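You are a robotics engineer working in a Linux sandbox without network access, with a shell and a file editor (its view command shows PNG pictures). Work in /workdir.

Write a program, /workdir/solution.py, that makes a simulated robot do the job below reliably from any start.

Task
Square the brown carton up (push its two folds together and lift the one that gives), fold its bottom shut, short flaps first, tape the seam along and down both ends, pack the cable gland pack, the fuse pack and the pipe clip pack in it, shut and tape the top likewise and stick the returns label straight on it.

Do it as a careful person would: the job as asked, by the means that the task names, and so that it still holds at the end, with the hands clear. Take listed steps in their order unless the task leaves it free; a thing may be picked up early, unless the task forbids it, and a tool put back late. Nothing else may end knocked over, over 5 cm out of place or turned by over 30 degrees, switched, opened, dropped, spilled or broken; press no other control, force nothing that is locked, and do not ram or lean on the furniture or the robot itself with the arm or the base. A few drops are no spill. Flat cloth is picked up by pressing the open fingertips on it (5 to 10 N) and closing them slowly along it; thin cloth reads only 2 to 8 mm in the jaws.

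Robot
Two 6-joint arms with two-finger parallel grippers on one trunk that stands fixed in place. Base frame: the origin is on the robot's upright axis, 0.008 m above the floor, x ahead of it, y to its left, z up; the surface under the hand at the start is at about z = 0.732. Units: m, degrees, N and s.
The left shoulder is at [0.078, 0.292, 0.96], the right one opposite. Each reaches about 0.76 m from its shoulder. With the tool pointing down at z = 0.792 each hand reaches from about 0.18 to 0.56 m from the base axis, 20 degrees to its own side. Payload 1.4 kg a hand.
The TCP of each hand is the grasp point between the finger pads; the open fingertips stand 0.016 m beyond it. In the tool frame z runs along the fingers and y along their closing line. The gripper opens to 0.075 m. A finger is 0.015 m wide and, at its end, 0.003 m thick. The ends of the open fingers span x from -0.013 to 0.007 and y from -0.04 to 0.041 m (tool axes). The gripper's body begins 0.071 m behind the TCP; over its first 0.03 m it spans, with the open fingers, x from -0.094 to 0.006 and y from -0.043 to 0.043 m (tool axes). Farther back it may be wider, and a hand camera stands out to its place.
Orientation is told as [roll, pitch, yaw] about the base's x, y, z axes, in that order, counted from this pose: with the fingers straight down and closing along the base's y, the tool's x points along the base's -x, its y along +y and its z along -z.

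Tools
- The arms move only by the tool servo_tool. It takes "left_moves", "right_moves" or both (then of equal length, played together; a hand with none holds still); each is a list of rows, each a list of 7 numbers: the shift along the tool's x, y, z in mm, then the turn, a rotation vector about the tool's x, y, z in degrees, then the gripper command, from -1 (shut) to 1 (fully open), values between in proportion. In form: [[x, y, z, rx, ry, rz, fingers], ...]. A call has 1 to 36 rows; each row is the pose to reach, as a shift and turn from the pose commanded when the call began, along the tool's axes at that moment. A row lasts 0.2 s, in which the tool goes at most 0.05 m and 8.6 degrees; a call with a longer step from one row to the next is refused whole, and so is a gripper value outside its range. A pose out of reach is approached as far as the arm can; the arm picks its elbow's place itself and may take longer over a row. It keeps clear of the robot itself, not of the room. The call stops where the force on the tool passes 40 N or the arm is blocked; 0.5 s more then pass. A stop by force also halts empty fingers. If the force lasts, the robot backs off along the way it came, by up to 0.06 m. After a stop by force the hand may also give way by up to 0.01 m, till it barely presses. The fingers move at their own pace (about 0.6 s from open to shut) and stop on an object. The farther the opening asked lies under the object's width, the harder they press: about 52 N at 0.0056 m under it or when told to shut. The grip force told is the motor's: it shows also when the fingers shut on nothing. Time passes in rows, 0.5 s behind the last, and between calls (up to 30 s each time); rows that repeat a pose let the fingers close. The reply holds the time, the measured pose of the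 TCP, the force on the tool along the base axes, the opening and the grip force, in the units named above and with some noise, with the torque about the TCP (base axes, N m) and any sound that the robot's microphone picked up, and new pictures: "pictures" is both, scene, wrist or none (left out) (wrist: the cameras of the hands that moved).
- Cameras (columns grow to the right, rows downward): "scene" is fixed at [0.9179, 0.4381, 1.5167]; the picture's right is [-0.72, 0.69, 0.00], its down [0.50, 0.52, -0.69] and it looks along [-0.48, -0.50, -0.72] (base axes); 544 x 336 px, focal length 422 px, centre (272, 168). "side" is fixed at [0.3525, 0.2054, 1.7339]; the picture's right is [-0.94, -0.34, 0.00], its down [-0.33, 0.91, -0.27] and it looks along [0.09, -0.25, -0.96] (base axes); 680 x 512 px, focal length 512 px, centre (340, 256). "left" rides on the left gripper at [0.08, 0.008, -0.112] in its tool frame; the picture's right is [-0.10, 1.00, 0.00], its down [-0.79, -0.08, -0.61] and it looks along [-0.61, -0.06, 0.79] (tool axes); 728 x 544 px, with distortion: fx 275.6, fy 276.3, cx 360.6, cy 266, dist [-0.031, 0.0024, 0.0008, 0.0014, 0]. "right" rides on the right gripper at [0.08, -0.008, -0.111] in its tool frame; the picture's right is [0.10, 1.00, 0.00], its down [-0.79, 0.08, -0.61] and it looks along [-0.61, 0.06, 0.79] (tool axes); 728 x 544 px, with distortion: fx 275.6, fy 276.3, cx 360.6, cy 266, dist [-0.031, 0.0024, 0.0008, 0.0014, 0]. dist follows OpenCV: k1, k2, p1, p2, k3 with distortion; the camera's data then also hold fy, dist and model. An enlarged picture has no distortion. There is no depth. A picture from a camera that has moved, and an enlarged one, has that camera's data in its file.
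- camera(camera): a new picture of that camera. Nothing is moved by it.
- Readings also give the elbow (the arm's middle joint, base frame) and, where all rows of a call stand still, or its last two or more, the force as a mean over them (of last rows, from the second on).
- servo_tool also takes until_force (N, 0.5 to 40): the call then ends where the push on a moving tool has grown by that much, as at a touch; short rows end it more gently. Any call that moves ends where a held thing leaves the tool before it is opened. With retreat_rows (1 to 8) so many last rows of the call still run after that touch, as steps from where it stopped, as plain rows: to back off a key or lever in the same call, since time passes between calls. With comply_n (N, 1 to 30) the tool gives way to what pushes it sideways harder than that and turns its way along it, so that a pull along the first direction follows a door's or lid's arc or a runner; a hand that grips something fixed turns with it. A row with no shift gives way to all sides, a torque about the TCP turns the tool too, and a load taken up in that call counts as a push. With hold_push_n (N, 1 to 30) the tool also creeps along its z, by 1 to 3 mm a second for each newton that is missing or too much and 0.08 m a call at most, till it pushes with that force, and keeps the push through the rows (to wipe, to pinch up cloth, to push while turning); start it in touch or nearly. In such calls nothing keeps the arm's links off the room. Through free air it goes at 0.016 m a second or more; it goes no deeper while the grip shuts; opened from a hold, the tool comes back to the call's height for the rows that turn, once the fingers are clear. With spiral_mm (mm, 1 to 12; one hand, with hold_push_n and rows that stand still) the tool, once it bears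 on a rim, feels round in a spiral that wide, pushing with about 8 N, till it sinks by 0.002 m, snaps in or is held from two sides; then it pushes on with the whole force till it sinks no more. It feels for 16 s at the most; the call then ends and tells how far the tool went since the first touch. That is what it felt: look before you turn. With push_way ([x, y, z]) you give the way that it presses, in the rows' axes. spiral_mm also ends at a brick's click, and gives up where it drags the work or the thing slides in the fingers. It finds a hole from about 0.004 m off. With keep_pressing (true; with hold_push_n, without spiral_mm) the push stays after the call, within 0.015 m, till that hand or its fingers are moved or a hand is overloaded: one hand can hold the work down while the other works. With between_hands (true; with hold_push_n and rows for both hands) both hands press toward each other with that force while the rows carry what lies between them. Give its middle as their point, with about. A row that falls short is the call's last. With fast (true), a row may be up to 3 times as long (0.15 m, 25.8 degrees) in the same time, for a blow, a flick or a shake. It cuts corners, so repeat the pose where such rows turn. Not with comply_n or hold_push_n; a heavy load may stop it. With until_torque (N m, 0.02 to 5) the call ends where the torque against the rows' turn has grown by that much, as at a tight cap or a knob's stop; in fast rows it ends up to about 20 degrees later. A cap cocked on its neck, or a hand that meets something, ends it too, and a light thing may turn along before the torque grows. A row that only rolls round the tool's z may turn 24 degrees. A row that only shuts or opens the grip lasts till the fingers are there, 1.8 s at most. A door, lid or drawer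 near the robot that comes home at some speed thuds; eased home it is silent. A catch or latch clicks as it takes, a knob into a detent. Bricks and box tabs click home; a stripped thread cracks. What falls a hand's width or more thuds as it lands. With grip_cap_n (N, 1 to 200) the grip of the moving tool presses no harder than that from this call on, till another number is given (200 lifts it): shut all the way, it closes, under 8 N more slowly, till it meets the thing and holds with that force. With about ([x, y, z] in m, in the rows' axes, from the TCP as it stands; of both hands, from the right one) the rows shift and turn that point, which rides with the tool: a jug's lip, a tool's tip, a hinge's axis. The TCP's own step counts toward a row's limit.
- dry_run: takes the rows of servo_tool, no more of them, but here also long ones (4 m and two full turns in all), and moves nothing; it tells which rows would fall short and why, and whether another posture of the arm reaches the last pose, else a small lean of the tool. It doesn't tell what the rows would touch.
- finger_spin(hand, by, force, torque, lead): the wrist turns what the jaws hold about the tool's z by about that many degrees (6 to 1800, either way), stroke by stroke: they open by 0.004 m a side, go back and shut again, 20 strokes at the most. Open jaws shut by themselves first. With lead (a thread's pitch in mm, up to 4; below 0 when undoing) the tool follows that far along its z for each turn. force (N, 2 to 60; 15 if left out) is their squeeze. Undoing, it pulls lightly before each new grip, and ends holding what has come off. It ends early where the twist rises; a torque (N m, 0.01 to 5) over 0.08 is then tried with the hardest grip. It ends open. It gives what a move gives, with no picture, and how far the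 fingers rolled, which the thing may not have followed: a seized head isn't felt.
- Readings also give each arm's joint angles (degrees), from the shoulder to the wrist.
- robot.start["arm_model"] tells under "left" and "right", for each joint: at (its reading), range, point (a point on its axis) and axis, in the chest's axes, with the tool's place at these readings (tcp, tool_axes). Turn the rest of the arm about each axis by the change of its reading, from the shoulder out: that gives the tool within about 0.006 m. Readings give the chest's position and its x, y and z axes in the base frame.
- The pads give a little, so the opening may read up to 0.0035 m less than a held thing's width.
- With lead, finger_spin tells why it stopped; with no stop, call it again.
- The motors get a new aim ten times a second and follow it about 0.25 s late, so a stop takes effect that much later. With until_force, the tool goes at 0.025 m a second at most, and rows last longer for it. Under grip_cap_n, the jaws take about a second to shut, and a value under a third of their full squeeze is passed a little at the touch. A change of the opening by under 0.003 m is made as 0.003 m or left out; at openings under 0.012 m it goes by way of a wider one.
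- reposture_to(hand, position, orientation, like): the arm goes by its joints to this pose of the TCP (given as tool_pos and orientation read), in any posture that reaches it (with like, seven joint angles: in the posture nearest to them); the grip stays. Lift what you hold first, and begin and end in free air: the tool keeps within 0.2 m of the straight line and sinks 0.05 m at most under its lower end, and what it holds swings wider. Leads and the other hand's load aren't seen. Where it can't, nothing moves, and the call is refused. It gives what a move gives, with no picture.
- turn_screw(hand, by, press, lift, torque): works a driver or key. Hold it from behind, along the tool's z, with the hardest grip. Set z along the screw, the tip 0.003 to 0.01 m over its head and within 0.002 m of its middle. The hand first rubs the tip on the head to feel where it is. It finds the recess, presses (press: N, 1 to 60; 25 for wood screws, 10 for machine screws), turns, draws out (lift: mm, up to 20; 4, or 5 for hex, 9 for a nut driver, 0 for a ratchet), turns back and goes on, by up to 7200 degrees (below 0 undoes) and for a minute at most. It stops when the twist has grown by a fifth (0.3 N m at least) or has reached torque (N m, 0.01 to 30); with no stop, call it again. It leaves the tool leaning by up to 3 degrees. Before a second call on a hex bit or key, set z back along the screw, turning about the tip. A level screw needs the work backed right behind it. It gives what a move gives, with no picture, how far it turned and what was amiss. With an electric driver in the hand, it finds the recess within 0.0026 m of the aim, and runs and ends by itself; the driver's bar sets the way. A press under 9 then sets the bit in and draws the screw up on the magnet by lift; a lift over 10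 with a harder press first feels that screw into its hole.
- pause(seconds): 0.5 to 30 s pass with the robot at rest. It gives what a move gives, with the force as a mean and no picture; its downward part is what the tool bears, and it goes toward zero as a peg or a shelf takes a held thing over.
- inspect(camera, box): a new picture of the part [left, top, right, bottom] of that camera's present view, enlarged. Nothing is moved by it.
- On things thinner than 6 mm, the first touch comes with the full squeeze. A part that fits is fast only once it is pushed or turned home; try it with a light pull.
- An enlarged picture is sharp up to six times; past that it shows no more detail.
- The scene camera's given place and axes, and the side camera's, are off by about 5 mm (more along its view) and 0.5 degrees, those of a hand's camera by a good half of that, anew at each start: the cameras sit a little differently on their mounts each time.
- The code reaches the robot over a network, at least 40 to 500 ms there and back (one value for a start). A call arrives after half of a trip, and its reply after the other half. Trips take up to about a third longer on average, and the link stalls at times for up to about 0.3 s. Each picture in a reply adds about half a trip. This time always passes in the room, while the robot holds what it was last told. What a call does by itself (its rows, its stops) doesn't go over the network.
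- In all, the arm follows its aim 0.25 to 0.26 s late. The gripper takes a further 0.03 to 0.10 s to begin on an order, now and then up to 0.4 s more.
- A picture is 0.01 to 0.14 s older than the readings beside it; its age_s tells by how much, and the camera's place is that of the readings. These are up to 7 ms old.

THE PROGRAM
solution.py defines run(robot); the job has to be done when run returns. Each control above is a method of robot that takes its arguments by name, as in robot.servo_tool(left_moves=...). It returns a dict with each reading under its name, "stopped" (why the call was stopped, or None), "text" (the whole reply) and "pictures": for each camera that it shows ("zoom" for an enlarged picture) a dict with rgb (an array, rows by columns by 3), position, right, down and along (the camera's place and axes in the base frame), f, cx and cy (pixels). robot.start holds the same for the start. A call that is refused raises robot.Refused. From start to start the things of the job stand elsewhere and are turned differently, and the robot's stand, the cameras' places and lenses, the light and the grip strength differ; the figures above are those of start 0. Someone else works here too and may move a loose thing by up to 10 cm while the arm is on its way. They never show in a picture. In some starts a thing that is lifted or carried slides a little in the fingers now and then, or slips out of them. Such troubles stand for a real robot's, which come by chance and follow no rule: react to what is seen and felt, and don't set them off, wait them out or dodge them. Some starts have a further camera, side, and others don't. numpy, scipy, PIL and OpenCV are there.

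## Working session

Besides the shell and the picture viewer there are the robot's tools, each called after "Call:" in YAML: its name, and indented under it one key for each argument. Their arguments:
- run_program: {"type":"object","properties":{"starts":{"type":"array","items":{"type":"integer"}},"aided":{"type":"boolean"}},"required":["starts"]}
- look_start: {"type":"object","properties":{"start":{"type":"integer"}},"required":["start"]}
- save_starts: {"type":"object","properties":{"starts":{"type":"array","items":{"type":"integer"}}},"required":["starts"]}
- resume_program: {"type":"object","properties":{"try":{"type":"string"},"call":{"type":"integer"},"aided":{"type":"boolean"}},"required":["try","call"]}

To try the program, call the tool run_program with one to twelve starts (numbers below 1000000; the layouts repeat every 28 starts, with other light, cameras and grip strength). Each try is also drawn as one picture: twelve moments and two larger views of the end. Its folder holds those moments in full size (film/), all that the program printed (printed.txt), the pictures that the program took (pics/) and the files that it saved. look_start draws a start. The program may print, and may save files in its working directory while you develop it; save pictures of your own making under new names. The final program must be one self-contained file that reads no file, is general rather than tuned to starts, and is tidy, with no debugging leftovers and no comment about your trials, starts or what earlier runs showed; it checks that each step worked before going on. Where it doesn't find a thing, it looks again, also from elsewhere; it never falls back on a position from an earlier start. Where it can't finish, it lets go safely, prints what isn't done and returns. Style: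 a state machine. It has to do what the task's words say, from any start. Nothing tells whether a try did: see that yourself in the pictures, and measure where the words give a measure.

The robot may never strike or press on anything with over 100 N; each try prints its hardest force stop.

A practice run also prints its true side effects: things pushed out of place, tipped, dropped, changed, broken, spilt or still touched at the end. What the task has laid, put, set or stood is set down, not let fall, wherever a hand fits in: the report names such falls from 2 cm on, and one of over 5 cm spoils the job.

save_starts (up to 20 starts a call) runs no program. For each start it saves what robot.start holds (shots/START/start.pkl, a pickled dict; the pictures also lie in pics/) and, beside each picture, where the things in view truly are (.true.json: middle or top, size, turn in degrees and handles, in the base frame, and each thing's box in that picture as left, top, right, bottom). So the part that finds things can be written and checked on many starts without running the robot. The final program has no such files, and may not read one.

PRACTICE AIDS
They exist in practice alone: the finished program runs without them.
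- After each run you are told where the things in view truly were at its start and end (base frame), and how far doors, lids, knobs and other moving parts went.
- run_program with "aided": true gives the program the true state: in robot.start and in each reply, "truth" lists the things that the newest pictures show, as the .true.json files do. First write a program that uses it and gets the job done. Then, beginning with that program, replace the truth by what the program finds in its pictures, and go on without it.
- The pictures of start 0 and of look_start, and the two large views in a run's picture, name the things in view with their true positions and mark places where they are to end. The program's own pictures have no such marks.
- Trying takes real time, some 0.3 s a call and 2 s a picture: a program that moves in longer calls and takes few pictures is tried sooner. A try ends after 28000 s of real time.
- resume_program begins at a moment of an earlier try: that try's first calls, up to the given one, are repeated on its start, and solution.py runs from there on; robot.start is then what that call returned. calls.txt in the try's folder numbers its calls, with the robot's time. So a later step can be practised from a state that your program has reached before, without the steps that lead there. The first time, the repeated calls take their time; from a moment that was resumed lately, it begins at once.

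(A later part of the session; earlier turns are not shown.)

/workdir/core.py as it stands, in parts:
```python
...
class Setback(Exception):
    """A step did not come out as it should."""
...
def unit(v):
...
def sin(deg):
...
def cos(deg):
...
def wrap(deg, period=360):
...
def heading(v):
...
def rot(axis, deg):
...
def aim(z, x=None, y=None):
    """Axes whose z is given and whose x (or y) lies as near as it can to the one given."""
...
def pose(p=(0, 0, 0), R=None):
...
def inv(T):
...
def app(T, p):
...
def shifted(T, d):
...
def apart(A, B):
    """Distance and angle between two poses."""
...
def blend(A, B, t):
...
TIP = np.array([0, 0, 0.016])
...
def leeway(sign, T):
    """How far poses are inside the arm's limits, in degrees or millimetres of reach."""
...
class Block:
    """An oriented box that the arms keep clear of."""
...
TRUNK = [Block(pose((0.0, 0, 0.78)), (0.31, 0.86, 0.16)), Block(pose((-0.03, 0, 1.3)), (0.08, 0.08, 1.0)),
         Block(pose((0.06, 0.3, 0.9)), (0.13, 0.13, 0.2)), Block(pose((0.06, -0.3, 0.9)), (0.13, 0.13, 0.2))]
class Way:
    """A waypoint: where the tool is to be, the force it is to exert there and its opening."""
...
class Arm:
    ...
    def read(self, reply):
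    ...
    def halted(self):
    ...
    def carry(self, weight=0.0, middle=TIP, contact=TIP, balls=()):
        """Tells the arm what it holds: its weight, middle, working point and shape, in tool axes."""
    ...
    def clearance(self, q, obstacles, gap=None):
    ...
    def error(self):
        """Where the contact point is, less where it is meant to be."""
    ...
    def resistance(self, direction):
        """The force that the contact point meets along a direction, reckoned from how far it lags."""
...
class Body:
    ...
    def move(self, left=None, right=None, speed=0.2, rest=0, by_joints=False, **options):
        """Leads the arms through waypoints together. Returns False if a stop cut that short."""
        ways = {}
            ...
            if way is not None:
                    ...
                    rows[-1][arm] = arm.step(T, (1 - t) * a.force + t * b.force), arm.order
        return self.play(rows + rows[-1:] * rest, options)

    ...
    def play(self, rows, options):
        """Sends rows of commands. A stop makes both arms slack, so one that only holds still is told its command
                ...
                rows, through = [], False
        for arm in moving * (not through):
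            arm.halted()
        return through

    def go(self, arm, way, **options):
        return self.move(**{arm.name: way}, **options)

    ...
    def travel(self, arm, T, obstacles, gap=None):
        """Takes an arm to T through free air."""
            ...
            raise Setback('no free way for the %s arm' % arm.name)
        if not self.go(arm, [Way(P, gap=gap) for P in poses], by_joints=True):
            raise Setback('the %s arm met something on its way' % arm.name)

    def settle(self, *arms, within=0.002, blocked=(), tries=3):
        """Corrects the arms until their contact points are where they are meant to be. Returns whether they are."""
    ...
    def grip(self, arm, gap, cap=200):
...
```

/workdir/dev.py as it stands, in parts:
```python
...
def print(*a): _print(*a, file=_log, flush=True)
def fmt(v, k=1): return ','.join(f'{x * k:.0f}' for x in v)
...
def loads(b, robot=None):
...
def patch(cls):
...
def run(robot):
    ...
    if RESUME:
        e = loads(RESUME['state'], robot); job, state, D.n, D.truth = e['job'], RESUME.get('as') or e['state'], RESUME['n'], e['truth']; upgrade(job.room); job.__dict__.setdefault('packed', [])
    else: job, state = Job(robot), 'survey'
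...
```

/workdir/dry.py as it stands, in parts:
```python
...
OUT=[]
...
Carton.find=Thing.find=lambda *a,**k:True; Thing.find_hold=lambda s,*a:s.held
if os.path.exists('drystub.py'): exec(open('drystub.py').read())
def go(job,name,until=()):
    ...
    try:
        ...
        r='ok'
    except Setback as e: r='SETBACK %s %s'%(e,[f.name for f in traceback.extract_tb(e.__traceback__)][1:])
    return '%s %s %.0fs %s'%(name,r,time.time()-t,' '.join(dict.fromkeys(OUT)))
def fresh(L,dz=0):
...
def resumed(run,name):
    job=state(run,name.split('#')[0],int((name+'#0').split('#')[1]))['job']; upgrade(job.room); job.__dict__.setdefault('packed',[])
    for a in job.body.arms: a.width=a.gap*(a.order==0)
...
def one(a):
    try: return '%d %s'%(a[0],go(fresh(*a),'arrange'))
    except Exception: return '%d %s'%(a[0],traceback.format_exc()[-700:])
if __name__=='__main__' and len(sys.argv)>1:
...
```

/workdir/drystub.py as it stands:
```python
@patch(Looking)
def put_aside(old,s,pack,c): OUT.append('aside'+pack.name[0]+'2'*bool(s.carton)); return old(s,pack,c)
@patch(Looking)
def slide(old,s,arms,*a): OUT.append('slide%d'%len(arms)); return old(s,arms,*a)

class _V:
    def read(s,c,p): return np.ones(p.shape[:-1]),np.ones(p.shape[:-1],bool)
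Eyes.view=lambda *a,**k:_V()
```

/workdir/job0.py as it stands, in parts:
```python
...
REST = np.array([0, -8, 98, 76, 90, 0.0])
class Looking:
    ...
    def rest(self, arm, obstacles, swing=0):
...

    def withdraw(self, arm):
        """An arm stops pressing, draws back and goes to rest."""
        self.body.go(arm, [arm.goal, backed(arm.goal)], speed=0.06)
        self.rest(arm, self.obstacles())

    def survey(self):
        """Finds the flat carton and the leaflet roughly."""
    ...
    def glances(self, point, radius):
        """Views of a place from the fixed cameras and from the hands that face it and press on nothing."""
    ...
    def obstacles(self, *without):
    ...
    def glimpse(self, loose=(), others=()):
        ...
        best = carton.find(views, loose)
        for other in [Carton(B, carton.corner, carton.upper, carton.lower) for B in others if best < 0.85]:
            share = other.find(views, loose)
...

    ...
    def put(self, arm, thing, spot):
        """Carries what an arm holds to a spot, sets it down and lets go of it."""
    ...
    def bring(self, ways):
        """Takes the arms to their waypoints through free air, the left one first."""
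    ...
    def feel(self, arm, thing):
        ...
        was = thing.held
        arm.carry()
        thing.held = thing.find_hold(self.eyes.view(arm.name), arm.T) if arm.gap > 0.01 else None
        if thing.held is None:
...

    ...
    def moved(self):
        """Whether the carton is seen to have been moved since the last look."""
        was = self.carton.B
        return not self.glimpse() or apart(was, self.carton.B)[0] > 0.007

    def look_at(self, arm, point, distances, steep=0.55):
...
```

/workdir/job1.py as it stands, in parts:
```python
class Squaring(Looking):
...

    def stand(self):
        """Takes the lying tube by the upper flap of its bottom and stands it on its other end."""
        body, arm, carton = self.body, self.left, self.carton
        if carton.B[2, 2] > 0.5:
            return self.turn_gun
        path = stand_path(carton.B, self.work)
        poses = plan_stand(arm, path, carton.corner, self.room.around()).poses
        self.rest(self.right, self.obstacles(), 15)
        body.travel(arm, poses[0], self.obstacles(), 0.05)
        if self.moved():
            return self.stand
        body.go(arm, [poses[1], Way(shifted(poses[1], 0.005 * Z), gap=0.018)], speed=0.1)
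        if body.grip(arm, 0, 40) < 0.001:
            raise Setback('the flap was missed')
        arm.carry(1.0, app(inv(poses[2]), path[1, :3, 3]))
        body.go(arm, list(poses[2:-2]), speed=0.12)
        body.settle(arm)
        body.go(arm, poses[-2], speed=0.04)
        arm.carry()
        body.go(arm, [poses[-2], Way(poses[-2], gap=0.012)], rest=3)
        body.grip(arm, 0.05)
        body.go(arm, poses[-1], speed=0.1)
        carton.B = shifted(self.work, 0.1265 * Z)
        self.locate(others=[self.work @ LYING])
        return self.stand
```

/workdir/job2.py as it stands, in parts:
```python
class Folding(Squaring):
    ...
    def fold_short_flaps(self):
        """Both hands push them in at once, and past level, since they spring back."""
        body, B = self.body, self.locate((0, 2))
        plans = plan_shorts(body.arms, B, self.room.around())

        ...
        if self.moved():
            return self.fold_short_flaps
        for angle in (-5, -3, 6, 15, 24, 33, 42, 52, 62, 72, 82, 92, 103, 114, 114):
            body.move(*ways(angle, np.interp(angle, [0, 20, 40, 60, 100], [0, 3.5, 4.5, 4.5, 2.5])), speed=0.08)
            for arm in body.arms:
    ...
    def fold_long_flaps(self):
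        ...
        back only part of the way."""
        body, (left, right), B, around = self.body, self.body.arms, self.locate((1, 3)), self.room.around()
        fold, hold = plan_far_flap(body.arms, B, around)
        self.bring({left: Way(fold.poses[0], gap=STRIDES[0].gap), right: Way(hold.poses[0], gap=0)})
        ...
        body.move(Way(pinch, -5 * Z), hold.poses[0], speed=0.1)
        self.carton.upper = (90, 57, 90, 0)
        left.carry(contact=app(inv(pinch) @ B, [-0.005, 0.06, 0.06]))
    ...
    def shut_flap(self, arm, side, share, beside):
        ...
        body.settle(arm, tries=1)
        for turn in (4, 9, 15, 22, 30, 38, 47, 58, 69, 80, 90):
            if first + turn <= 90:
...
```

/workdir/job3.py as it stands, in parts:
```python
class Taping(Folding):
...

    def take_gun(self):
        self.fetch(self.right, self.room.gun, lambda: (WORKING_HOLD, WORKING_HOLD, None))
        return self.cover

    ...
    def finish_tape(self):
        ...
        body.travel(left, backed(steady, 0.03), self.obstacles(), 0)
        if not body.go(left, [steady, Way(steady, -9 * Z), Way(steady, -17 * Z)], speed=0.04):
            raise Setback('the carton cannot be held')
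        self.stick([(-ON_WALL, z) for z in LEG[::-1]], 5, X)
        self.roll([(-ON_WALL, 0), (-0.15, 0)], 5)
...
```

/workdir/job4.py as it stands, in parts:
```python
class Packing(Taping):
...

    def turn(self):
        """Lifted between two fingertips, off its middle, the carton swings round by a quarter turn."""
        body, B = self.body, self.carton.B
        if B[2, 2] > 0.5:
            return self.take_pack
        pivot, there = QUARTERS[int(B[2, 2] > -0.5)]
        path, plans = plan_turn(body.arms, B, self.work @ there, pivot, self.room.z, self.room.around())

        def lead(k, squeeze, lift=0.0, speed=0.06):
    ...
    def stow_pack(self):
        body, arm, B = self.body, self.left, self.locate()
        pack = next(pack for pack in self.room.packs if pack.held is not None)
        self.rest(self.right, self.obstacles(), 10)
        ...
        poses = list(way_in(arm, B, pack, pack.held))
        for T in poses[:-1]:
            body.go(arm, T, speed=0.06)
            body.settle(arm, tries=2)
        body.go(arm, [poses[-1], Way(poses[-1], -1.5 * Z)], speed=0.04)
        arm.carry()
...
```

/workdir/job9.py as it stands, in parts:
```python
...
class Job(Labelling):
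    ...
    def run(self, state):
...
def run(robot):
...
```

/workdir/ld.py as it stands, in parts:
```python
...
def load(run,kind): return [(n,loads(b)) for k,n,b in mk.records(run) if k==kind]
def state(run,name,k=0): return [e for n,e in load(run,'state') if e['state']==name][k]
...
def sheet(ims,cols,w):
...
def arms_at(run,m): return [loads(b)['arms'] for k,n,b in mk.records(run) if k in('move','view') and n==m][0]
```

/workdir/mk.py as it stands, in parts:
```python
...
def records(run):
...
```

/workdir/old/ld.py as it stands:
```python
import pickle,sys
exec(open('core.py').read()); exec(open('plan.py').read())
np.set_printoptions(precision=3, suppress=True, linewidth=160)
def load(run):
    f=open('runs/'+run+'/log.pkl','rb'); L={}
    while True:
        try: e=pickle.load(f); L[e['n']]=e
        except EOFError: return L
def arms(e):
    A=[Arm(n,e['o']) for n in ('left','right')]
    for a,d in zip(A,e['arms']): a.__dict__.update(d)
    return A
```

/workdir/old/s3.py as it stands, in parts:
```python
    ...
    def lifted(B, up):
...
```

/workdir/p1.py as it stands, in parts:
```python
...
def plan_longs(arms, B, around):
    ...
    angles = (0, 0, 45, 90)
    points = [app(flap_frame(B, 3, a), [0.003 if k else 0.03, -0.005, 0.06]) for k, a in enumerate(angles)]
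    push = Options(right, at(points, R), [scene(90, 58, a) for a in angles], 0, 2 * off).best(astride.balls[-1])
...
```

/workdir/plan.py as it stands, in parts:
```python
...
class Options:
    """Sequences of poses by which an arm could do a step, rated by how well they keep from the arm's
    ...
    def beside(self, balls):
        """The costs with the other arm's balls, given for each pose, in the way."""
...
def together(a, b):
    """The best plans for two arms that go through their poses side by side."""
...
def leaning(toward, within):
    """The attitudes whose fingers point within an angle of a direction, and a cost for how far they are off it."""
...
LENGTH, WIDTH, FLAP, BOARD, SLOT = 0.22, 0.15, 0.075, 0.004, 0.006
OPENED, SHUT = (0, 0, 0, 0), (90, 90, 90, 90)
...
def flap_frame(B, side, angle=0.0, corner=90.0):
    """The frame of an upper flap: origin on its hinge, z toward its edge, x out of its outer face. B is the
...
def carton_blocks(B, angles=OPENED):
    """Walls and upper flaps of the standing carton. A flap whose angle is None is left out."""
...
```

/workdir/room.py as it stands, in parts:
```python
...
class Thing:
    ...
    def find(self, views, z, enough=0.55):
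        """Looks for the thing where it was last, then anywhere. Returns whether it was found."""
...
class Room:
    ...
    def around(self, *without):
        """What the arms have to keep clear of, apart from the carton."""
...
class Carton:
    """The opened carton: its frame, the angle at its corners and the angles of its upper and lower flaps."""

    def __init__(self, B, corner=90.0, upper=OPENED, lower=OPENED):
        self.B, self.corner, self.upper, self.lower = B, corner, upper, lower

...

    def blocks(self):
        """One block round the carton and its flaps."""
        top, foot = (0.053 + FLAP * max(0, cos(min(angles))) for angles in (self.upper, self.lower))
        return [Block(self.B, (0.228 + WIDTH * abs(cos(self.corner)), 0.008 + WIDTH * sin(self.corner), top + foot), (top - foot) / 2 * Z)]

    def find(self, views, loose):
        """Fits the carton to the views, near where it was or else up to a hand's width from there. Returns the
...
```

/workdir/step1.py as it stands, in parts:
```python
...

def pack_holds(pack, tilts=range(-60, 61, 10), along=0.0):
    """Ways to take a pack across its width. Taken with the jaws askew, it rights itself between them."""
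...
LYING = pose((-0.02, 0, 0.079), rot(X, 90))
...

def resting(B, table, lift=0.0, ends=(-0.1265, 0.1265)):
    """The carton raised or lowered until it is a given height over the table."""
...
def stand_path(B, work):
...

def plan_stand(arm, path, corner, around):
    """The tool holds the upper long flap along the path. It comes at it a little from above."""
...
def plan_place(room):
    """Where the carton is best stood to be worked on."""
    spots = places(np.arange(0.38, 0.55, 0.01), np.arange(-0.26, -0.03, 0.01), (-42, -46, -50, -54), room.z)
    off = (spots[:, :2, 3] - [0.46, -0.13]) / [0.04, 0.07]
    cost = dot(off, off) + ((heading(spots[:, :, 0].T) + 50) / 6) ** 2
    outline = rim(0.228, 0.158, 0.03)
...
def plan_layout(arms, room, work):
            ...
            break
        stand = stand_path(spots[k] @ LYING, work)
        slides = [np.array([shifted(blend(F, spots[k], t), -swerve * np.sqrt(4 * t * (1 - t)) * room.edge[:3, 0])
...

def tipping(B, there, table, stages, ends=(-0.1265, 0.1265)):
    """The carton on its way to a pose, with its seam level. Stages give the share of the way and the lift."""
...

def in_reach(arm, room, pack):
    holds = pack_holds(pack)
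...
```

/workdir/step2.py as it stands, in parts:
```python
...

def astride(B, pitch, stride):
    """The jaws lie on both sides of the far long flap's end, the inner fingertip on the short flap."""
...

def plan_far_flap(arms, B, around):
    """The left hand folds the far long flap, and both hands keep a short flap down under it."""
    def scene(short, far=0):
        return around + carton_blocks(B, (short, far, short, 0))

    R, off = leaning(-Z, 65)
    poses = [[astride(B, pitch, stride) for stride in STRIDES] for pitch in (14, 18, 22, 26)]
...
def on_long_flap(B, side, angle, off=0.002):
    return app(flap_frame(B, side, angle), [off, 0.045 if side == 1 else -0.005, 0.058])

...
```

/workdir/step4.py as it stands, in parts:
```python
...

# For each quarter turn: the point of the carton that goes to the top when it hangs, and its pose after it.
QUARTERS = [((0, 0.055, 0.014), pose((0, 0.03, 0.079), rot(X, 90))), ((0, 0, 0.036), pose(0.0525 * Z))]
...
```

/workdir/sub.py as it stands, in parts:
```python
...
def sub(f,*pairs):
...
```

```bash
cd /workdir && ./lg 093_36 197 202 Fr | cut -c1-600; ./lg 093_47 181 188 Fr | cut -c1-600;  ./lg 093_34 179 186 Fr | cut -c1-600; ls runs/093_start53/film | tr '\n' ' '; sed -n '118,121p' runs/093_start53/calls.txt | tr '\n' ' '; cat >> ld.py <<'E'
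def pics(run,*ns): return [loads(b)['view'].rgb.clip(0,255).astype('u1')[...,::-1] for k,n,b in mk.records(run.replace('_','_start')) if k=='view' and n in ns]
E
python3 - <<'E'
exec(open('ld.py').read())
sheet(pics('093_53',113,114,125,126)+pics('093_36',192,193,194),4,380)
E
```

```text
197 shut_flap rF2,2,-2 w87 bb55 fb4 ft2 lb91 rb89 @465,-125,869 y-40 t90 | 198 rF3,3,-2 fb6 | 199 rF4,4,-2 bb56 fb10 | 200 rF5,6,-3 fb14 @465,-124,869 | 201 rF6,7,-4 bb55 bt2 fb16 lb90 @468,-120,867 y-39 | 202 rF7,9,-5 w88 bb53 fb15 @471,-115,863 y-36 | !SETBACK 202 a long flap is caught ['fold_long_flaps:1886', 'shut_flap:1918'] | fold_long_flaps: a long flap is caught
181 shut_flap rF2,1,-1 w87 bb57 fb7 lb90 rb89 @430,-142,867 y-47 t90 | 182 rF4,3,-2 fb8 @431,-142,867 | 183 rF4,3,-1 fb12 y-46 | 184 rF6,5,-3 fb16 | 185 rF5,5,-3 bb56 fb25 @432,-141,866 | 186 rF5,5,-5 w88 bb52 fb32 lb89 @432,-142,866 | 187 rF5,5,-7 bb48 fb38 lb88 @432,-141,866 | 188 rF5,4,-9 bb41 fb53 lb89 rb88 @432,-140,866
179 shut_flap rF3,2,-2 w87 bb57 fb5 lb90 rb89 @475,-116,861 y-48 t90 | 180 rF5,4,-3 fb8 | 181 rF5,4,-2 fb11 | 182 rF5,4,-2 fb16 @476,-115,861 | 183 rF7,6,-4 fb22 @477,-116,860 y-47 | 184 rF6,5,-6 bb53 fb36 ft2 | 185 rF5,4,-7 bb48 fb37 lb88 | 186 rF6,4,-9 w88 bb42 bt4 fb43 ft-2 rb88 @481,-112,860
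00_0s.png 01_17s.png 02_40s.png 03_60s.png 04_78s.png 05_122s.png 06_138s.png 07_168s.png 08_206s.png 09_241s.png 10_286s.png 11_337s.png 118 210.9 s servo_tool 119 215.4 s servo_tool 120 217.0 s servo_tool 121 222.3 s servo_tool 
```

View /workdir/v/m.png

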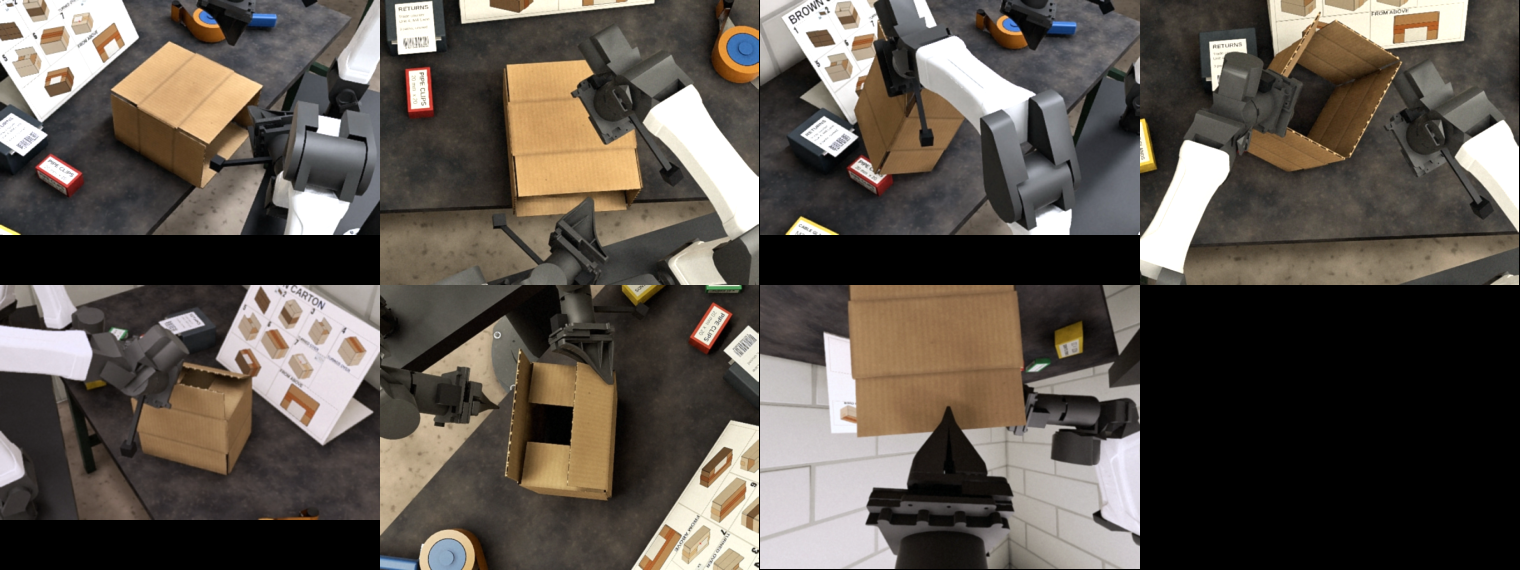

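```bash
cd /workdir && cat > t.py <<'E'
exec(open('ld.py').read())
for run,n in (('093_start36',200),('093_start47',184),('093_start34',182)):
    L,R=arms_at(run,n); S=[e for m,e in load(run,'state') if e['state']=='fold_long_flaps'][0]; job=S['job']
    l=[l for l in open('runs/%s/log.txt'%run) if l.startswith('~') and 'carton' in l and int(l.split()[1])<n][-1].split()
    B=pose(np.array(eval(l[7]))/1000,rot(Z,float(l[8][1:])))
    print(run,'pitch %.0f'%np.degrees(np.arccos(L.T[:3,2]@B[:3,0])),fmt(L.q),'trunk',[round(L.clearance(L.q,[t])*1000) for t in TRUNK],[round(1000*L.clearance(L.q,carton_blocks(B,(None,None,None,a))[-1:])) for a in (0,8,16,25,35,45)])
job=state('093_start53','stand')['job']; L,R=arms_at('093_start53',118)
print([round(1000*R.clearance(R.q,Carton(B).blocks())) for B in stand_path(job.carton.B,job.work)])
E
python3 t.py; ./lg 093_34 351 412 pe | cut -c1-3600
```

```text
093_start36 pitch 13 53,27,137,-67,113,-54 trunk [86, 130, 112, 250] [44, 39, 33, 25, 18, 14]
093_start47 pitch 13 54,26,140,-68,107,-56 trunk [81, 126, 103, 234] [44, 39, 33, 26, 18, 13]
093_start34 pitch 13 43,29,137,-69,96,-58 trunk [97, 163, 110, 290] [45, 40, 34, 27, 20, 15]
[118, 19, 33, 41, 82, 100]
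~ 358 hold ('-1,0,-3', '0,0,0', '521,-144,962') ('519,-143,967', 32) | ~ 361 carton 0.7413394919168591 3 share 0.74 478,-112,784 y-51.9 c94 0,0,0,0 w87 bb90 fb90 lt19 rb90 @481,-113,786 y-52 t90 | 362 stow_pack lp522,-145,969 -2,-3,-6 | 363 settle lp523,-142,964 -1,1,-11 | 364 lp523,-143,970 -1,-1,-5 | 365 stow_pack lp523,-141,891 1,1,1 | 366 lp531,-146,865 10,-7,44 lb90 lt27 rt-3 | 367 settle lp533,-145,861 12,-5,40 lt29 rt-7 | 368 lp532,-144,861 12,-5,40 lt28 rt-6 @481,-112,786 | 369 stow_pack lp540,-151,855 9,-24,81 lt37 rt-30 @481,-113,786 | !STOP 370 stopped in row 1 (left hand): the arm was blocked; the commanded pose is now the measured one | 371 lp554,-165,819 0,0,0 lt24 @532,-180,786 y-58 | 372 grip lp555,-168,822 1,-3,4 @534,-182,786 | 373 stow_pack lp531,-167,1002 -4,-2,12 rt-14 | = 376 take_pack 635s wall 87 bbf=90 fbf=90 lbf=90 ltf=24 rtf=-14 @534,-182,786 y-58 t90 | ~ 380 pipe clip pack True 3 share 0.69 ('520,359', 115) ('522,359,752', -63.0) | 381 fetch lp524,360,776 10,-10,-2 | 382 settle lp511,363,773 -3,-7,-4 | 383 lp517,371,776 3,1,-1 | 384 lp511,369,776 -3,-1,-2 | 385 fetch lp534,334,747 4,-2,2 | 386 settle lp530,333,746 0,-2,1 | 387 grip lp530,334,745 0,-2,-0 | 388 fetch lp520,358,767 0,0,-2 | ~ 389 hold ('-4,0,-1', '0,0,0', '519,360,763') ('519,358,768', 0) | = 389 stow_pack 650s wall 87 bbf=90 lbf=90 ltf=24 rtf=-14 @534,-182,786 y-58 t90 | ~ 393 carton 0.6941580756013745 4 share 0.69 532,-181,784 y-59.0 c93 0,0,0,0 | !reach 395 left [ 28.  62.  14.  50.  67. -23.] | ~ 396 hold ('0,0,-0', '0,0,0', '491,-197,958') ('491,-196,959', 12) | ~ 399 carton 0.7995735607675906 3 share 0.80 532,-181,784 y-58.1 c94 0,0,0,0 rb90 | !reach 400 left [45. 71. 14. 39. 75. -2.] | 400 stow_pack lp493,-197,959 -49,40,3 | !reach 401 left [45. 72. 14. 46. 75. -2.] | 401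 settle lp483,-181,937 -59,56,-19 fb90 | !reach 402 left [45. 72. 14. 46. 75. -2.] | 402 lp483,-181,936 -59,56,-20 | !reach 403 left [45. 74. 14. 44. 75. -3.] | 403 stow_pack lp491,-186,865 -51,52,-7 bt-2 | !reach 404 left [45. 79. 14. 44. 75. -4.] | 404 settle lp487,-182,864 -55,56,-8 @532,-182,786 | !reach 405 left [45. 79. 14. 44. 74. -3.] | 405 lp483,-179,858 -58,58,-14 | !reach 406 left [45. 84. 14. 37. 74. -3.] | 406 stow_pack lp497,-195,820 -44,42,13 lt29 rb90 | !reach 407 left [45. 86. 14. 38. 74. -3.] | 407 settle lp486,-183,790 -55,55,-17 lt30 | !reach 408 left [45. 86. 14. 38. 75. -3.] | 408 lp491,-189,799 -51,49,-8 | !reach 409 left [45. 87. 14. 35. 75. -3.] | 409 stow_pack lp498,-200,791 -37,42,29 lt40 rt-14 | !reach 410 left [46. 91. 14. 32. 76. -3.] | 410 lp513,-224,793 -36,41,32 | !reach 411 left [46. 91. 14. 32. 76. -3.] | 411 grip lp515,-224,794 -34,41,34 lt39 @530,-186,786 y-60 | !reach 412 left [45. 76. 14. 43. 75. -3.] | 412 stow_pack lp502,-211,944 -54,50,-13 lt24 @528,-186,786 | !reach 413 left [41. 69. 14. 48. 76. -2.]
```

```bash
cd /workdir && ./lg 093_34 turn take_pack e | sed 's/~ [0-9]* carton [0-9.]* //g' | cut -c1-2600; echo; for s in 34 47; do ./lg 093_$s start_tape park_gun r | sed 's/ | /|/g; s/ r|/|/g; s/ r / /g' | cut -c1-900; done
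```

```text
= 291 turn 506s wall 88 fbf=90 lbf=90 rbf=90 @422,-167,860 y-45 t90 | 4 share 0.86 477,-115,858 y-45.7 c92 0,0,0,0 w88 bb90 fb90 lb90 rb90 @479,-116,860 y-45 t90 | 298 settle l-1,0,-2 r1,0,-1 | 299 lead l-1,-1,-4 r1,-2,-4 @479,-115,860 | 300 l0,-1,-3 r0,-1,-4 | 301 l0,-2,-3 r-1,1,-3 @470,-118,860 y-41 | 302 l-2,-2,-4 r-2,1,-5 @430,-164,856 y-44 t157 | 303 l-4,-5,-0 r0,1,-0 @504,-106,858 y-47 t177 | 304 l-5,-3,-2 r-2,2,-2 @502,-102,812 t180 | 305 l-4,-1,-4 r-2,1,-5 @501,-102,812 | 306 l-4,1,-6 r-2,0,-5 @500,-100,812 y-48 | 307 l-3,2,-7 r-3,2,-1 | 4 share 0.84 498,-102,810 y-47.4 c92 0,0,0,0 | 4 share 0.40 503,-101,858 y-45.7 c92 0,0,0,0 | = 313 turn 535s wall 88 fbf=90 lbf=90 @500,-100,812 y-48 t180 | 4 share 0.83 498,-102,810 y-47.4 c93 0,0,0,0 bb90 | 320 settle l1,0,-2 r0,0,-1 | 321 l-1,0,-3 | 322 l1,-1,2 | 323 lead l0,1,-2 r-1,-2,-3 | 324 l0,1,-4 r-3,-1,-4 @499,-100,812 | 325 l0,0,-3 r-4,1,-3 @499,-99,812 | 326 l2,-2,-1 r-1,0,-5 @464,-132,810 y-49 t68 | 327 l5,-10,15 r-5,4,-2 lt22 @482,-120,798 y-50 t90 | 328 l18,-19,54 r-6,10,14 lt38 @477,-109,786 y-52 | 329 l16,-18,49 r-6,8,3 lt41 @477,-108,786 | 330 l13,-14,41 r-1,3,-1 lt42 | 331 l-1,-1,2 r-3,1,-2 w87 lt19 @481,-113,786 | 4 share 0.75 478,-112,784 y-52.1 c94 0,0,0,0 rb90 | 4 share 0.38 480,-120,810 y-47.4 c94 0,0,0,0 | = 337 turn 569s wall 87 bbf=90 ltf=19 rbf=90 @481,-113,786 y-52 t90

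= 235 start_tape 385s wall 87 bbf=90 fbf=90 lbf=90 rbf=90 @479,-116,860 y-46 t90|~ 237 hold ('0,0,3', '0,0,0', '604,-251,1006') ('604,-250,1004', 91)|238 roll w87 bb90 fb90 lb90 rb90 @479,-116,860 y-46 t90|239|240 @479,-115,860 rip|241 rip|242 rip|243|244|245|246|247|248|249 w88 rip|250 rip|251 rip|252 withdraw|= 253 finish_tape 428s wall 88 bbf=90 fbf=90 lbf=90 rbf=90 @479,-115,860 y-46 t90|~ 256 carton 0.8652173913043478 3 share 0.87 476,-115,858 y-45.7 c88 90,90,90,90|257 roll w87 rip|258 rip|259 rip|260 rip|261 rip|262 rip|263 rip|264 rip|265|266|267|268|269|270|272 finish_tape @479,-116,860|273 roll w88 y-45 rip|274 rip|275 rip|276|277|!SOUND 278 ['snap']|278 finish_tape|279 withdraw
= 238 start_tape 395s wall 87 bbf=90 fbf=90 lbf=90 rbf=90 @432,-142,866 y-45 t90|~ 240 hold ('2,0,3', '0,0,0', '556,-274,1017') ('560,-272,1014', 91)|241 roll w87 bb90 fb90 lb90 rb90 @432,-142,866 y-45 t90|242|243 rip|244 rip|245 rip|246|247|248|249|250|251|252 rip|253 rip|254 rip|255 withdraw|= 256 finish_tape 440s wall 87 bbf=90 fbf=90 lbf=90 rbf=90 @432,-142,866 y-45 t90|~ 259 carton 0.8977035490605428 3 share 0.90 426,-142,865 y-44.9 c88 90,90,90,90|260 roll rip|261 rip|262 rip|263 rip|264 rip|265 rip|266|267 rip|268 rip|269|270|271|272|273|274|276 finish_tape @430,-147,866|277 roll @432,-147,866 rip|278 rip|279 rip|280|281|!SOUND 282 ['snap']|282 finish_tape|283 withdraw @430,-148,866
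```

```bash
cd /workdir && python3 - <<'E'
from sub import *
# stops are setbacks
sub('core.py','''        """Leads the arms through waypoints together. Returns False if a stop cut that short."""''','''        """Leads the arms through waypoints together."""''',
'        return self.play(rows + rows[-1:] * rest, options)','        self.play(rows + rows[-1:] * rest, options)',
'''        for arm in moving * (not through):
            arm.halted()
        return through
''','''        if not through:
            for arm in moving:
                arm.halted()
            raise Setback('an arm has met something')
''','        return self.move(**{arm.name: way}, **options)','        self.move(**{arm.name: way}, **options)',
'''        if not self.go(arm, [Way(P, gap=gap) for P in poses], by_joints=True):
            raise Setback('the %s arm met something on its way' % arm.name)
''','''        self.go(arm, [Way(P, gap=gap) for P in poses], by_joints=True)
''')
sub('job3.py','''        if not body.go(left, [steady, Way(steady, -9 * Z), Way(steady, -17 * Z)], speed=0.04):
            raise Setback('the carton cannot be held')
''','''        body.go(left, [steady, Way(steady, -9 * Z), Way(steady, -17 * Z)], speed=0.04)
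''','''    def take_gun(self):
''','''    def take_gun(self):
        self.centre((1, 3))
''')
# stand for both turns
put('room.py','''
    def blocks(self):
        """One block round the carton and its flaps."""
        foot, top = self.ends()
        return [Block(self.B, (0.228 + WIDTH * abs(cos(self.corner)), 0.008 + WIDTH * sin(self.corner), top - foot), (top + foot) / 2 * Z)]
''')
sub('room.py','''    def blocks(self):
        """One block''','''    def ends(self):
        """How far down and up it extends in its own frame."""
        return [sign * (0.0525 + 0.074 * max(0, cos(min(angles)))) for sign, angles in ((-1, self.lower), (1, self.upper))]

    def at(self, B):
        return Carton(B, self.corner, self.upper, self.lower)

    def blocks(self):
        """One block''')
sub('job0.py','[Carton(B, carton.corner, carton.upper, carton.lower) for B in others','[carton.at(B) for B in others')
s=open('step1.py').read()
a=s.index('def resting('); b=s.index('def plan_stand(')
s=s[:a]+'''def stand_path(carton, work):
    """The carton on its way to stand at the work place, with its seam level. Hanging by its flap it droops, so
    it is turned a little past upright."""
    B, path = carton.B, []
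    turn = wrap(heading(work[:, 0]) - heading(B[:, 0]))
    roll = heading((B[:3, :3].T @ rot(Z, -turn) @ work[:3, 1])[1:])
    for t, past, lift in ((0, 0, 0), (0.25, 0, 0.015), (0.5, 0, 0.025), (0.8, 0, 0.025), (1, 6, 0.02), (1, 3.5, 0)):
        R = rot(Z, turn * t) @ B[:3, :3] @ rot(X, roll * t - past)
        foot = min(R[2] @ (0, y, z) for y in (-0.079, 0.079) for z in carton.ends())
        path.append(pose((*blend(B, work, t)[:2, 3], work[2, 3] + lift - foot), R))
    return np.array(path)


'''+s[b:]
a=s.index('def tipping('); b=s.index('def in_reach(')
s=s[:a]+'''def plan_lift(arms, carton, there, pivot, high, around):
    """Two fingertips on the end walls are an axle by which the carton is lifted. Returns the axle's path and their plans."""
    ends = [pose(app(T, pivot), rot(Z, heading(T[:, 0]))) for T in (carton.B, there)]
    path = [ends[0]] * 2 + [shifted(T, (high - T[2, 3]) * Z) for T in ends] + [ends[1]] * 2
    options = []
    for arm in arms:
        R, off = leaning(arm.sign * (ends[0] + ends[1])[:3, 0], 68)
        points = [app(T, -arm.sign * (0.115 + gap) * X) for T, gap in zip(path, (0.025, 0, 0, 0, 0, 0.025))]
        options.append(Options(arm, at(points, R), [around + [Block(T, (0.228, 0.32, 0.3))] for T in path], 0, 2 * off))
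    return path, together(*options)


'''+s[b:]
open('step1.py','w').write(s)
s=open('step4.py').read()
a=s.index('# For each quarter'); b=s.index('Berth = ')
s=s[:a]+'''PIVOT, ON_ITS_SIDE = (0, 0.055, 0.014), pose((0, 0.03, 0.079), rot(Z, -12) @ rot(X, 90))
FLOOR = -0.045
'''+s[b:]
open('step4.py','w').write(s)
put('job1.py','''
    def stand(self):
        """Takes the lying carton by its upper flap and stands it on its other end."""
        if self.carton.B[2, 2] > 0.5:
            return self.take_pack if self.carton.lower == SHUT else self.turn_gun
        self.lift_by_flap()
        return self.stand

    def lift_by_flap(self):
        body, arm, carton = self.body, self.left, self.carton
        path = stand_path(carton, self.work)
        poses = plan_stand(arm, path, carton.corner, self.room.around()).poses
        self.stand_by(self.right, [block for B in path for block in carton.at(B).blocks()])
        body.travel(arm, poses[0], self.obstacles(), 0.05)
        if self.moved():
            return
        body.go(arm, [poses[1], Way(shifted(poses[1], 0.005 * Z), gap=0.018)], speed=0.1)
        if body.grip(arm, 0, 40) < 0.001:
            raise Setback('the flap was missed')
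        arm.carry(1.0, app(inv(poses[2]), path[1, :3, 3]))
        carton.others = [path[-1], carton.B]
        body.go(arm, list(poses[2:-2]), speed=0.12)
        body.settle(arm)
        body.go(arm, poses[-2], speed=0.04)
        carton.B = shifted(self.work, -carton.ends()[0] * Z)
        arm.carry()
        body.go(arm, [poses[-2], Way(poses[-2], gap=0.012)], rest=3)
        body.grip(arm, 0.05)
        body.go(arm, poses[-1], speed=0.1)
        self.locate()

    def lift_by_walls(self, pivot, height, there):
        """Both hands lift the carton between two fingertips, under which it is free to swing, and set it down in a new pose."""
        body, carton = self.body, self.carton
        path, plans = plan_lift(body.arms, carton, there, pivot, self.room.z + height, self.room.around())

        def lead(k, squeeze, lift=0.0, speed=0.06):
            body.move(*(Way(plan.poses[k], arm.sign * squeeze * path[k][:3, 0] + lift * Z) for arm, plan in zip(body.arms, plans)), speed=speed)
            if max(np.linalg.norm(arm.error()) for arm in body.arms) > 0.016:
                raise Setback('the carton has slipped from between the hands')

        self.bring({arm: Way(plan.poses[0], gap=0) for arm, plan in zip(body.arms, plans)})
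        if self.moved():
            return
        body.settle(*body.arms)
        for squeeze in (0, 3, 7):
            lead(1, squeeze)
        carton.others = [there, pose((*there[:2, 3], carton.B[2, 3]), carton.B[:3, :3])]
        for k in (2, 3, 4):
            lead(k, 7, 0.5, 0.04)
        carton.B = there
        for k, squeeze in ((4, 3), (4, 0), (5, 0)):
            lead(k, squeeze)
        for arm in body.arms:
            self.rest(arm, self.obstacles())
        self.locate()

    def centre(self, loose=()):
        """Finds the standing carton, and brings it back to the work place if it has strayed."""
        for _ in range(3):
            B = self.locate(loose)
            if np.linalg.norm((B - self.work)[:2, 3]) < 0.035 and apart(B, self.work)[1] < 9:
                break
            if self.carton.lower == OPENED and max(self.carton.upper) < 30:
                self.lift_by_flap()
            else:
                height = -self.carton.ends()[0]
                self.lift_by_walls(0.02 * Z, height + 0.023, shifted(self.work, height * Z))
        return self.carton.B
''')
sub('job1.py','carton.others = [path[-1], carton.B]','standing = shifted(self.work, -carton.ends()[0] * Z)\n        carton.others = [standing, carton.B]','carton.B = shifted(self.work, -carton.ends()[0] * Z)\n        arm','carton.B = standing\n        arm')
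sub('room.py','''the angles of its upper and lower flaps."""''','''the angles of its upper and lower flaps. From
    being lifted until it is seen again, there are other poses in which it may have come to rest."""''','self.B, self.corner, self.upper, self.lower = B, corner, upper, lower','self.B, self.corner, self.upper, self.lower, self.others = B, corner, upper, lower, []')
put('job0.py','''
    def glimpse(self, loose=()):
        """Looks at the carton from where the cameras are. Returns whether it was made out."""
        views = self.glances(self.carton.B[:3, 3], 0.27)
        best = self.carton.find(views, loose)
        for other in [self.carton.at(B) for B in self.carton.others if best < 0.8]:
            share = other.find(views, loose)
            if share > best + 0.05:
                best, self.carton = share, other
        if best:
            self.carton.others = []
        return best > 0

    def locate(self, loose=()):
        """Finds where the opened carton is, how square, and how its loose flaps stand."""
        for arm in [None] + [arm for arm in self.body.arms if not arm.force.any() and not arm.weight]:
            if arm:
                self.look_at(arm, self.carton.B[:3, 3], (0.3, 0.36, 0.43))
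            if self.glimpse(loose):
                return self.carton.B
        raise Setback('the carton is not as it should be')

    def stand_by(self, arm, blocks):
        """An arm goes to rest as near to the work as it can without being in the way of these blocks."""
        swing = next((swing for swing in (10, 0, -10, -20, -30) if arm.clearance(REST + [swing, 0, 0, 0, 0, 0], blocks, 0) > 0.06), -40)
        self.rest(arm, self.obstacles(), swing)
''')
put('job4.py','''
    def turn(self):
        """Lifted off its middle, the carton swings round by a quarter turn."""
        if self.locate()[2, 2] > -0.5:
            return self.stand
        self.lift_by_walls(PIVOT, 0.185, self.work @ ON_ITS_SIDE)
        return self.turn
''')
sub('job4.py','if self.locate()[2, 2] > -0.5','if self.carton.B[2, 2] > -0.5','''            return self.fold_short_flaps
        try:''','''            return self.fold_short_flaps
        self.centre()
        try:''','''        for T in poses[:-1]:
            body.go(arm, T, speed=0.06)
            body.settle(arm, tries=2)
''','''        for k, T in enumerate(poses[:-1]):
            body.go(arm, T, speed=0.06)
            if np.linalg.norm(arm.error()) > 0.018:
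                body.go(arm, poses[k::-1], speed=0.06)
                raise Setback('the hand does not go into the carton')
            body.settle(arm, tries=2)
''','''        arm.carry()
        pack.T, pack.held''','''        if arm.error()[2] > 0.02:
            body.go(arm, poses[::-1], speed=0.06)
            raise Setback('the %s does not go down into the carton' % pack.name)
        arm.carry()
        pack.T, pack.held''','body, arm, B = self.body, self.left, self.locate()\n        pack = next(pack for pack in self.room','body, arm, B = self.body, self.left, self.carton.B\n        pack = next(pack for pack in self.room')
sub('job0.py','''        return not self.glimpse() or apart(was, self.carton.B)[0] > 0.007''','''        return self.glimpse() and apart(was, self.carton.B)[0] > 0.007''')
# flaps
sub('job2.py','self.body, self.locate((0, 2))','self.body, self.centre((0, 2))','self.body.arms, self.locate((1, 3)), self.room.around()','self.body.arms, self.centre((1, 3)), self.room.around()',
'plan_far_flap(body.arms, B, around)','plan_far_flap(body.arms, self.carton, around)','self.carton.upper = (90, 57, 90, 0)','self.carton.upper = (90, 57, 90, max(0, self.carton.upper[3] - 5))')
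s=open('job2.py').read(); a=s.index('        for turn in (4, 9, 15')
s=s[:a]+'''        angle, outward = first - 2, 0
        for _ in range(24):
            angle = min(90, angle + np.interp(angle - first, [15, 40], [7, 12]))
            H, sway = flap_frame(B, side, angle), (other.error() - before) * [1, 1, 0]
            push = -H[:3, 0] * (force + np.interp(angle - first, [22, 38], [2.3, 0.7]))
            body.move(**{arm.name: Way(at(on_long_flap(B, side, angle) + sway + outward * H[:3, 2], R)[0], push),
                         other.name: Way(beside(angle), down - share * push * [1, 1, 0])}, speed=0.06)
            force, (lag, _, slip) = arm.resistance(-H[:3, 0]), arm.error() @ H[:3, :3]
            if force > 18 or np.linalg.norm(arm.error()) > 0.025:
                break
            if angle == 90 and lag < 0.008:
                return force
            outward = np.clip(outward - 0.6 * (outward + slip), -0.008, 0.008)
            angle -= np.clip(np.degrees(lag / 0.06), 0, 6)
        raise Setback('a long flap is caught')
'''
open('job2.py','w').write(s)
put('step2.py','''
def astride(carton, pitch, stride):
    """The jaws lie on both sides of the far long flap's end, the inner fingertip on the short flap."""
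    B, lean = carton.B, max(0, carton.upper[1] - 5)
    H = flap_frame(B, 1, max(stride.angle, lean))
    R = aim(cos(pitch) * B[:3, 0] - sin(pitch) * H[:3, 2], x=-H[:3, 2] - B[:3, 0])
    inner = app(B, [-0.078, 0.075 - stride.inward - stride.up * sin(lean), 0.048 + stride.up * cos(lean)])
    return at(inner + stride.gap / 2 * H[:3, 0], R, TIP + 0.007 * X)[0]
''')
sub('step2.py','def plan_far_flap(arms, B, around):','def plan_far_flap(arms, carton, around):','carton_blocks(B, (short, far, short, 0))\n\n    R, off = leaning(-Z, 65)','carton_blocks(B, (short, max(far, carton.upper[1]), short, carton.upper[3]))\n\n    B, (R, off) = carton.B, leaning(-Z, 65)','astride(B, pitch','astride(carton, pitch','-0.005, 0.058])','-0.005, 0.06])')
sub('step1.py','(-42, -46, -50, -54)','(-43, -47, -51)','+ 50) / 6','+ 47) / 6')
sub('dev.py',"job.__dict__.setdefault('packed', [])","job.carton and job.carton.__dict__.setdefault('others', [])")
open('drystub.py','a').write('''
@patch(Squaring)
def lift_by_flap(old,s):
    p=plan_stand(s.left,stand_path(s.carton,s.work),90,s.room.around()); OUT.append('st%d:%.1f'%(s.carton.lower==SHUT,p.cost)); return old(s)
''')
E
time python3 dry.py all | sed 's/press_label ok [0-9]*s//; s/aside. //g; s/slide2 //; s/reach([a-z_]* r -[0-9])//g' | tr '\n' ';' | cut -c1-2500
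```

```text
0                           ~~^^^^^^^^^^^^^^^^^^^^^;  File "/workdir/dry.py", line 24, in go;    while st and st.__name__ not in until: name=st.__name__; st=st();                                                                ~~^^;  File "solution.py", line 1764, in arrange;    if len(path) == 1:;                    ^^;  File "solution.py", line 1227, in plan_layout;    raise Setback('there is no room to square the carton');            ^^^^^^^^^^^^^^^^^^^^^^^^^^^^^^^^^^;  File "solution.py", line 1169, in stand_path;    """The tool holds the upper long flap along the path. It comes at it a little from above.""";              ^^^^^^^^;AttributeError: 'numpy.ndarray' object has no attribute 'B';;1                           ~~^^^^^^^^^^^^^^^^^^^^^;  File "/workdir/dry.py", line 24, in go;    while st and st.__name__ not in until: name=st.__name__; st=st();                                                                ~~^^;  File "solution.py", line 1764, in arrange;    if len(path) == 1:;                    ^^;  File "solution.py", line 1227, in plan_layout;    raise Setback('there is no room to square the carton');            ^^^^^^^^^^^^^^^^^^^^^^^^^^^^^^^^^^;  File "solution.py", line 1169, in stand_path;    """The tool holds the upper long flap along the path. It comes at it a little from above.""";              ^^^^^^^^;AttributeError: 'numpy.ndarray' object has no attribute 'B';;2                           ~~^^^^^^^^^^^^^^^^^^^^^;  File "/workdir/dry.py", line 24, in go;    while st and st.__name__ not in until: name=st.__name__; st=st();                                                                ~~^^;  File "solution.py", line 1764, in arrange;    if len(path) == 1:;                    ^^;  File "solution.py", line 1227, in plan_layout;    raise Setback('there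 is no room to square the carton');            ^^^^^^^^^^^^^^^^^^^^^^^^^^^^^^^^^^;  File "solution.py", line 1169, in stand_path;    """The tool holds the upper long flap along the path. It comes at it a little from above.""";              ^^^^^^^^;AttributeError: 'numpy.ndarray' object has no attribute 'B';;3                           ~~^^^^^^^^^^^^^^^^^^^^^;  File "/workdir/dry.py", line 24, in go;    while st and st.__name__ not in until: name=st.__name__; st=st();                                                                ~~^^;  File "solution.py", line 1764, in arrange;    if len(path) == 1:;                    ^^;  File "solution.py", line 1227, in plan_layout;    raise Setback('the
real	0m3.764s
user	0m6.615s
sys	0m0.233s
```

```bash
cd /workdir && python3 - <<'E'
from sub import *
sub('step1.py','stand_path(spots[k] @ LYING, work)','stand_path(Carton(spots[k] @ LYING), work)')
sub('dry.py',"traceback.format_exc()[-700:]","str([(f.name,f.lineno) for f in traceback.extract_tb(sys.exc_info()[2])][-2:])+repr(sys.exc_info()[1])","[f.name for f in traceback.extract_tb(e.__traceback__)][1:]","'>'.join(dict.fromkeys(f.name for f in traceback.extract_tb(e.__traceback__)[2:] if f.name[0] not in '<_'))","job.__dict__.setdefault('packed',[])","job.carton and job.carton.__dict__.setdefault('others',[])")
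E
cat > da <<'E'
#!/bin/sh
python3 dry.py "$@" | sed 's/press_label ok [0-9]*s//; s/aside. //g; s/slide2 //; s/reach([a-z_]* r -[0-9])//g; s/SETBACK //' | tr '\n' ';' | tr -s ' ' | cut -c1-2500
E
chmod +x da; ./da all
```

```text
0 st0:2.2 st1:1.3;1 st0:1.5 st1:1.1;2 st0:1.6 st1:1.3;3 st0:3.4 st1:1.8;4 st0:1.8 st1:1.3;5 st0:1.6 st1:1.3;6 st0:2.0 st1:1.3;7 st0:1.7 st1:1.8;8 st0:3.5 reach(withdraw l -5) reach(travel l -2) st1:1.7;9 st0:1.6 st1:1.3;10 st0:1.7 st1:1.8;11 st0:2.2 st1:1.3;12 st0:2.4 st1:1.5;13 st0:1.6 st1:1.3;14 st0:1.4 st1:1.3;15 st0:1.6 st1:1.6;16 st0:2.3 st1:1.5;17 st0:2.9 st1:1.3;18 st0:1.8 st1:1.3;19 st0:1.4 st1:1.8;20 st0:2.8 st1:1.3;21 st0:1.3 st1:1.5;22 st0:1.4 st1:1.5;23 st0:2.3 st1:1.3;24 st0:1.5 st1:1.3;25 st0:1.8 st1:1.8;26 st0:1.5 st1:1.8;27 arrange the left arm cannot reach put_aside>fetch>plan_aside>plan_carry>rate_holds 1s asidec;
```

```bash
cd /workdir && python3 - <<'E'
from sub import *
put('job0.py','''
    def withdraw(self, arm):
        """An arm stops pressing, draws back and goes to rest."""
        self.body.go(arm, [arm.goal, way_out(arm)], speed=0.06)
        self.rest(arm, self.obstacles())
''')
sub('step1.py','''def pack_holds(''','''def way_out(arm, by=0.06):
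    """A pose back along the fingers, or more upward where the arm's limits are in the way."""
    poses = np.array([shifted(arm.goal, by * unit(up * Z - arm.goal[:3, 2])) for up in (0, 0.5, 1, 2, 4)])
    return poses[np.minimum(leeway(arm.sign, poses), 2).argmax()]


def pack_holds(''')
open('drystub.py','a').write('''
if os.environ.get('J'):
    @patch(Squaring)
    def stand(old,s):
        if s.carton.B[2,2]>0.5:
            r=np.random.default_rng(int(1e4*s.room.flat.T[0,3])+len(OUT)); a=r.integers(8)*45; t=r.choice([-8,0,8]); d=float(os.environ['J'])
            s.carton.B=shifted(s.carton.B,d*rot(Z,a)@X)@pose(R=rot(Z,t)); OUT.clear(); OUT.append('(%s y%.0f)'%(fmt(s.carton.B[:2,3],1000),heading(s.carton.B[:,0])))
        return old(s)
''')
E
J=0.03 ./da all; cat > t.py <<'E'
exec(open('dry.py').read())
job=fresh(27); r=job.room
print([(t.name[:5],fmt(t.T[:2,3],1000),round(heading(t.T[:,0]))) for t in [r.flat,r.gun,r.label,r.leaflet]+r.packs],fmt(r.edge[:2,3],1000),heading(r.edge[:,0]))
print(go(job,'arrange'),fmt(job.work[:2,3],1000),[fmt(t.T[:2,3],1000) for t in r.packs])
E
python3 t.py
```

```text
0 finish_tape the arms would be in each other's way plan_steady>best 7s (481,-109 y-55);1 finish_tape the arms would be in each other's way plan_steady>best 4s (470,-160 y-55);2 (439,-109 y-55);3 (471,-129 y-39);4 finish_tape the arms would be in each other's way plan_steady>best 4s (490,-130 y-55);5 finish_tape the arms would be in each other's way plan_steady>best 3s (490,-130 y-55);6 take_pack the left arm cannot reach fetch>plan_packing 4s (490,-130 y-47) asidec2;7 finish_tape the arms would be in each other's way plan_steady>best 4s (480,-140 y-55);8 (389,-89 y-39);9 (439,-109 y-47);10 (429,-161 y-39);11 (439,-109 y-47);12 finish_tape the arms would be in each other's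 way plan_steady>best 3s (461,-141 y-55);13 finish_tape the arms would be in each other's way plan_steady>best 4s (490,-130 y-55);14 (439,-109 y-47);15 finish_tape the arms would be in each other's way plan_steady>best 7s (471,-109 y-55);16 finish_tape the arms would be in each other's way plan_steady>best 3s (481,-161 y-55);17 finish_tape the arms would be in each other's way plan_steady>best 8s (481,-109 y-55);18 turn the right arm has no room lift_by_walls>plan_lift 4s (490,-130 y-39);19 finish_tape the arms would be in each other's way plan_steady>best 2s (460,-140 y-55);20 finish_tape the arms would be in each other's way plan_steady>best 3s (481,-109 y-55);21 finish_tape the arms would be in each other's way plan_steady>best 3s (461,-99 y-55);22 (419,-99 y-47);23 finish_tape the arms would be in each other's way plan_steady>best 3s (481,-109 y-55);24 (439,-109 y-55);25 finish_tape the arms would be in each other's way plan_steady>best 5s (480,-140 y-55);26 finish_tape the arms would be in each other's way plan_steady>best 3s (461,-129 y-55);27 arrange the left arm cannot reach put_aside>fetch>plan_aside>plan_carry>rate_holds 1s asidec;
[('carto', '535,-312', -96), ('tape ', '523,-643', -7), ('retur', '780,-43', -106), ('leafl', '801,-406', -92), ('cable', '532,-8', -179), ('pipe ', '721,153', 104), ('fuse ', '696,16', 58)] 364,-273 -13.0
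arrange SETBACK the left arm cannot reach put_aside>fetch>plan_aside>plan_carry>rate_holds 1s asidec 510,-170 ['532,-8', '721,153', '696,16']
```

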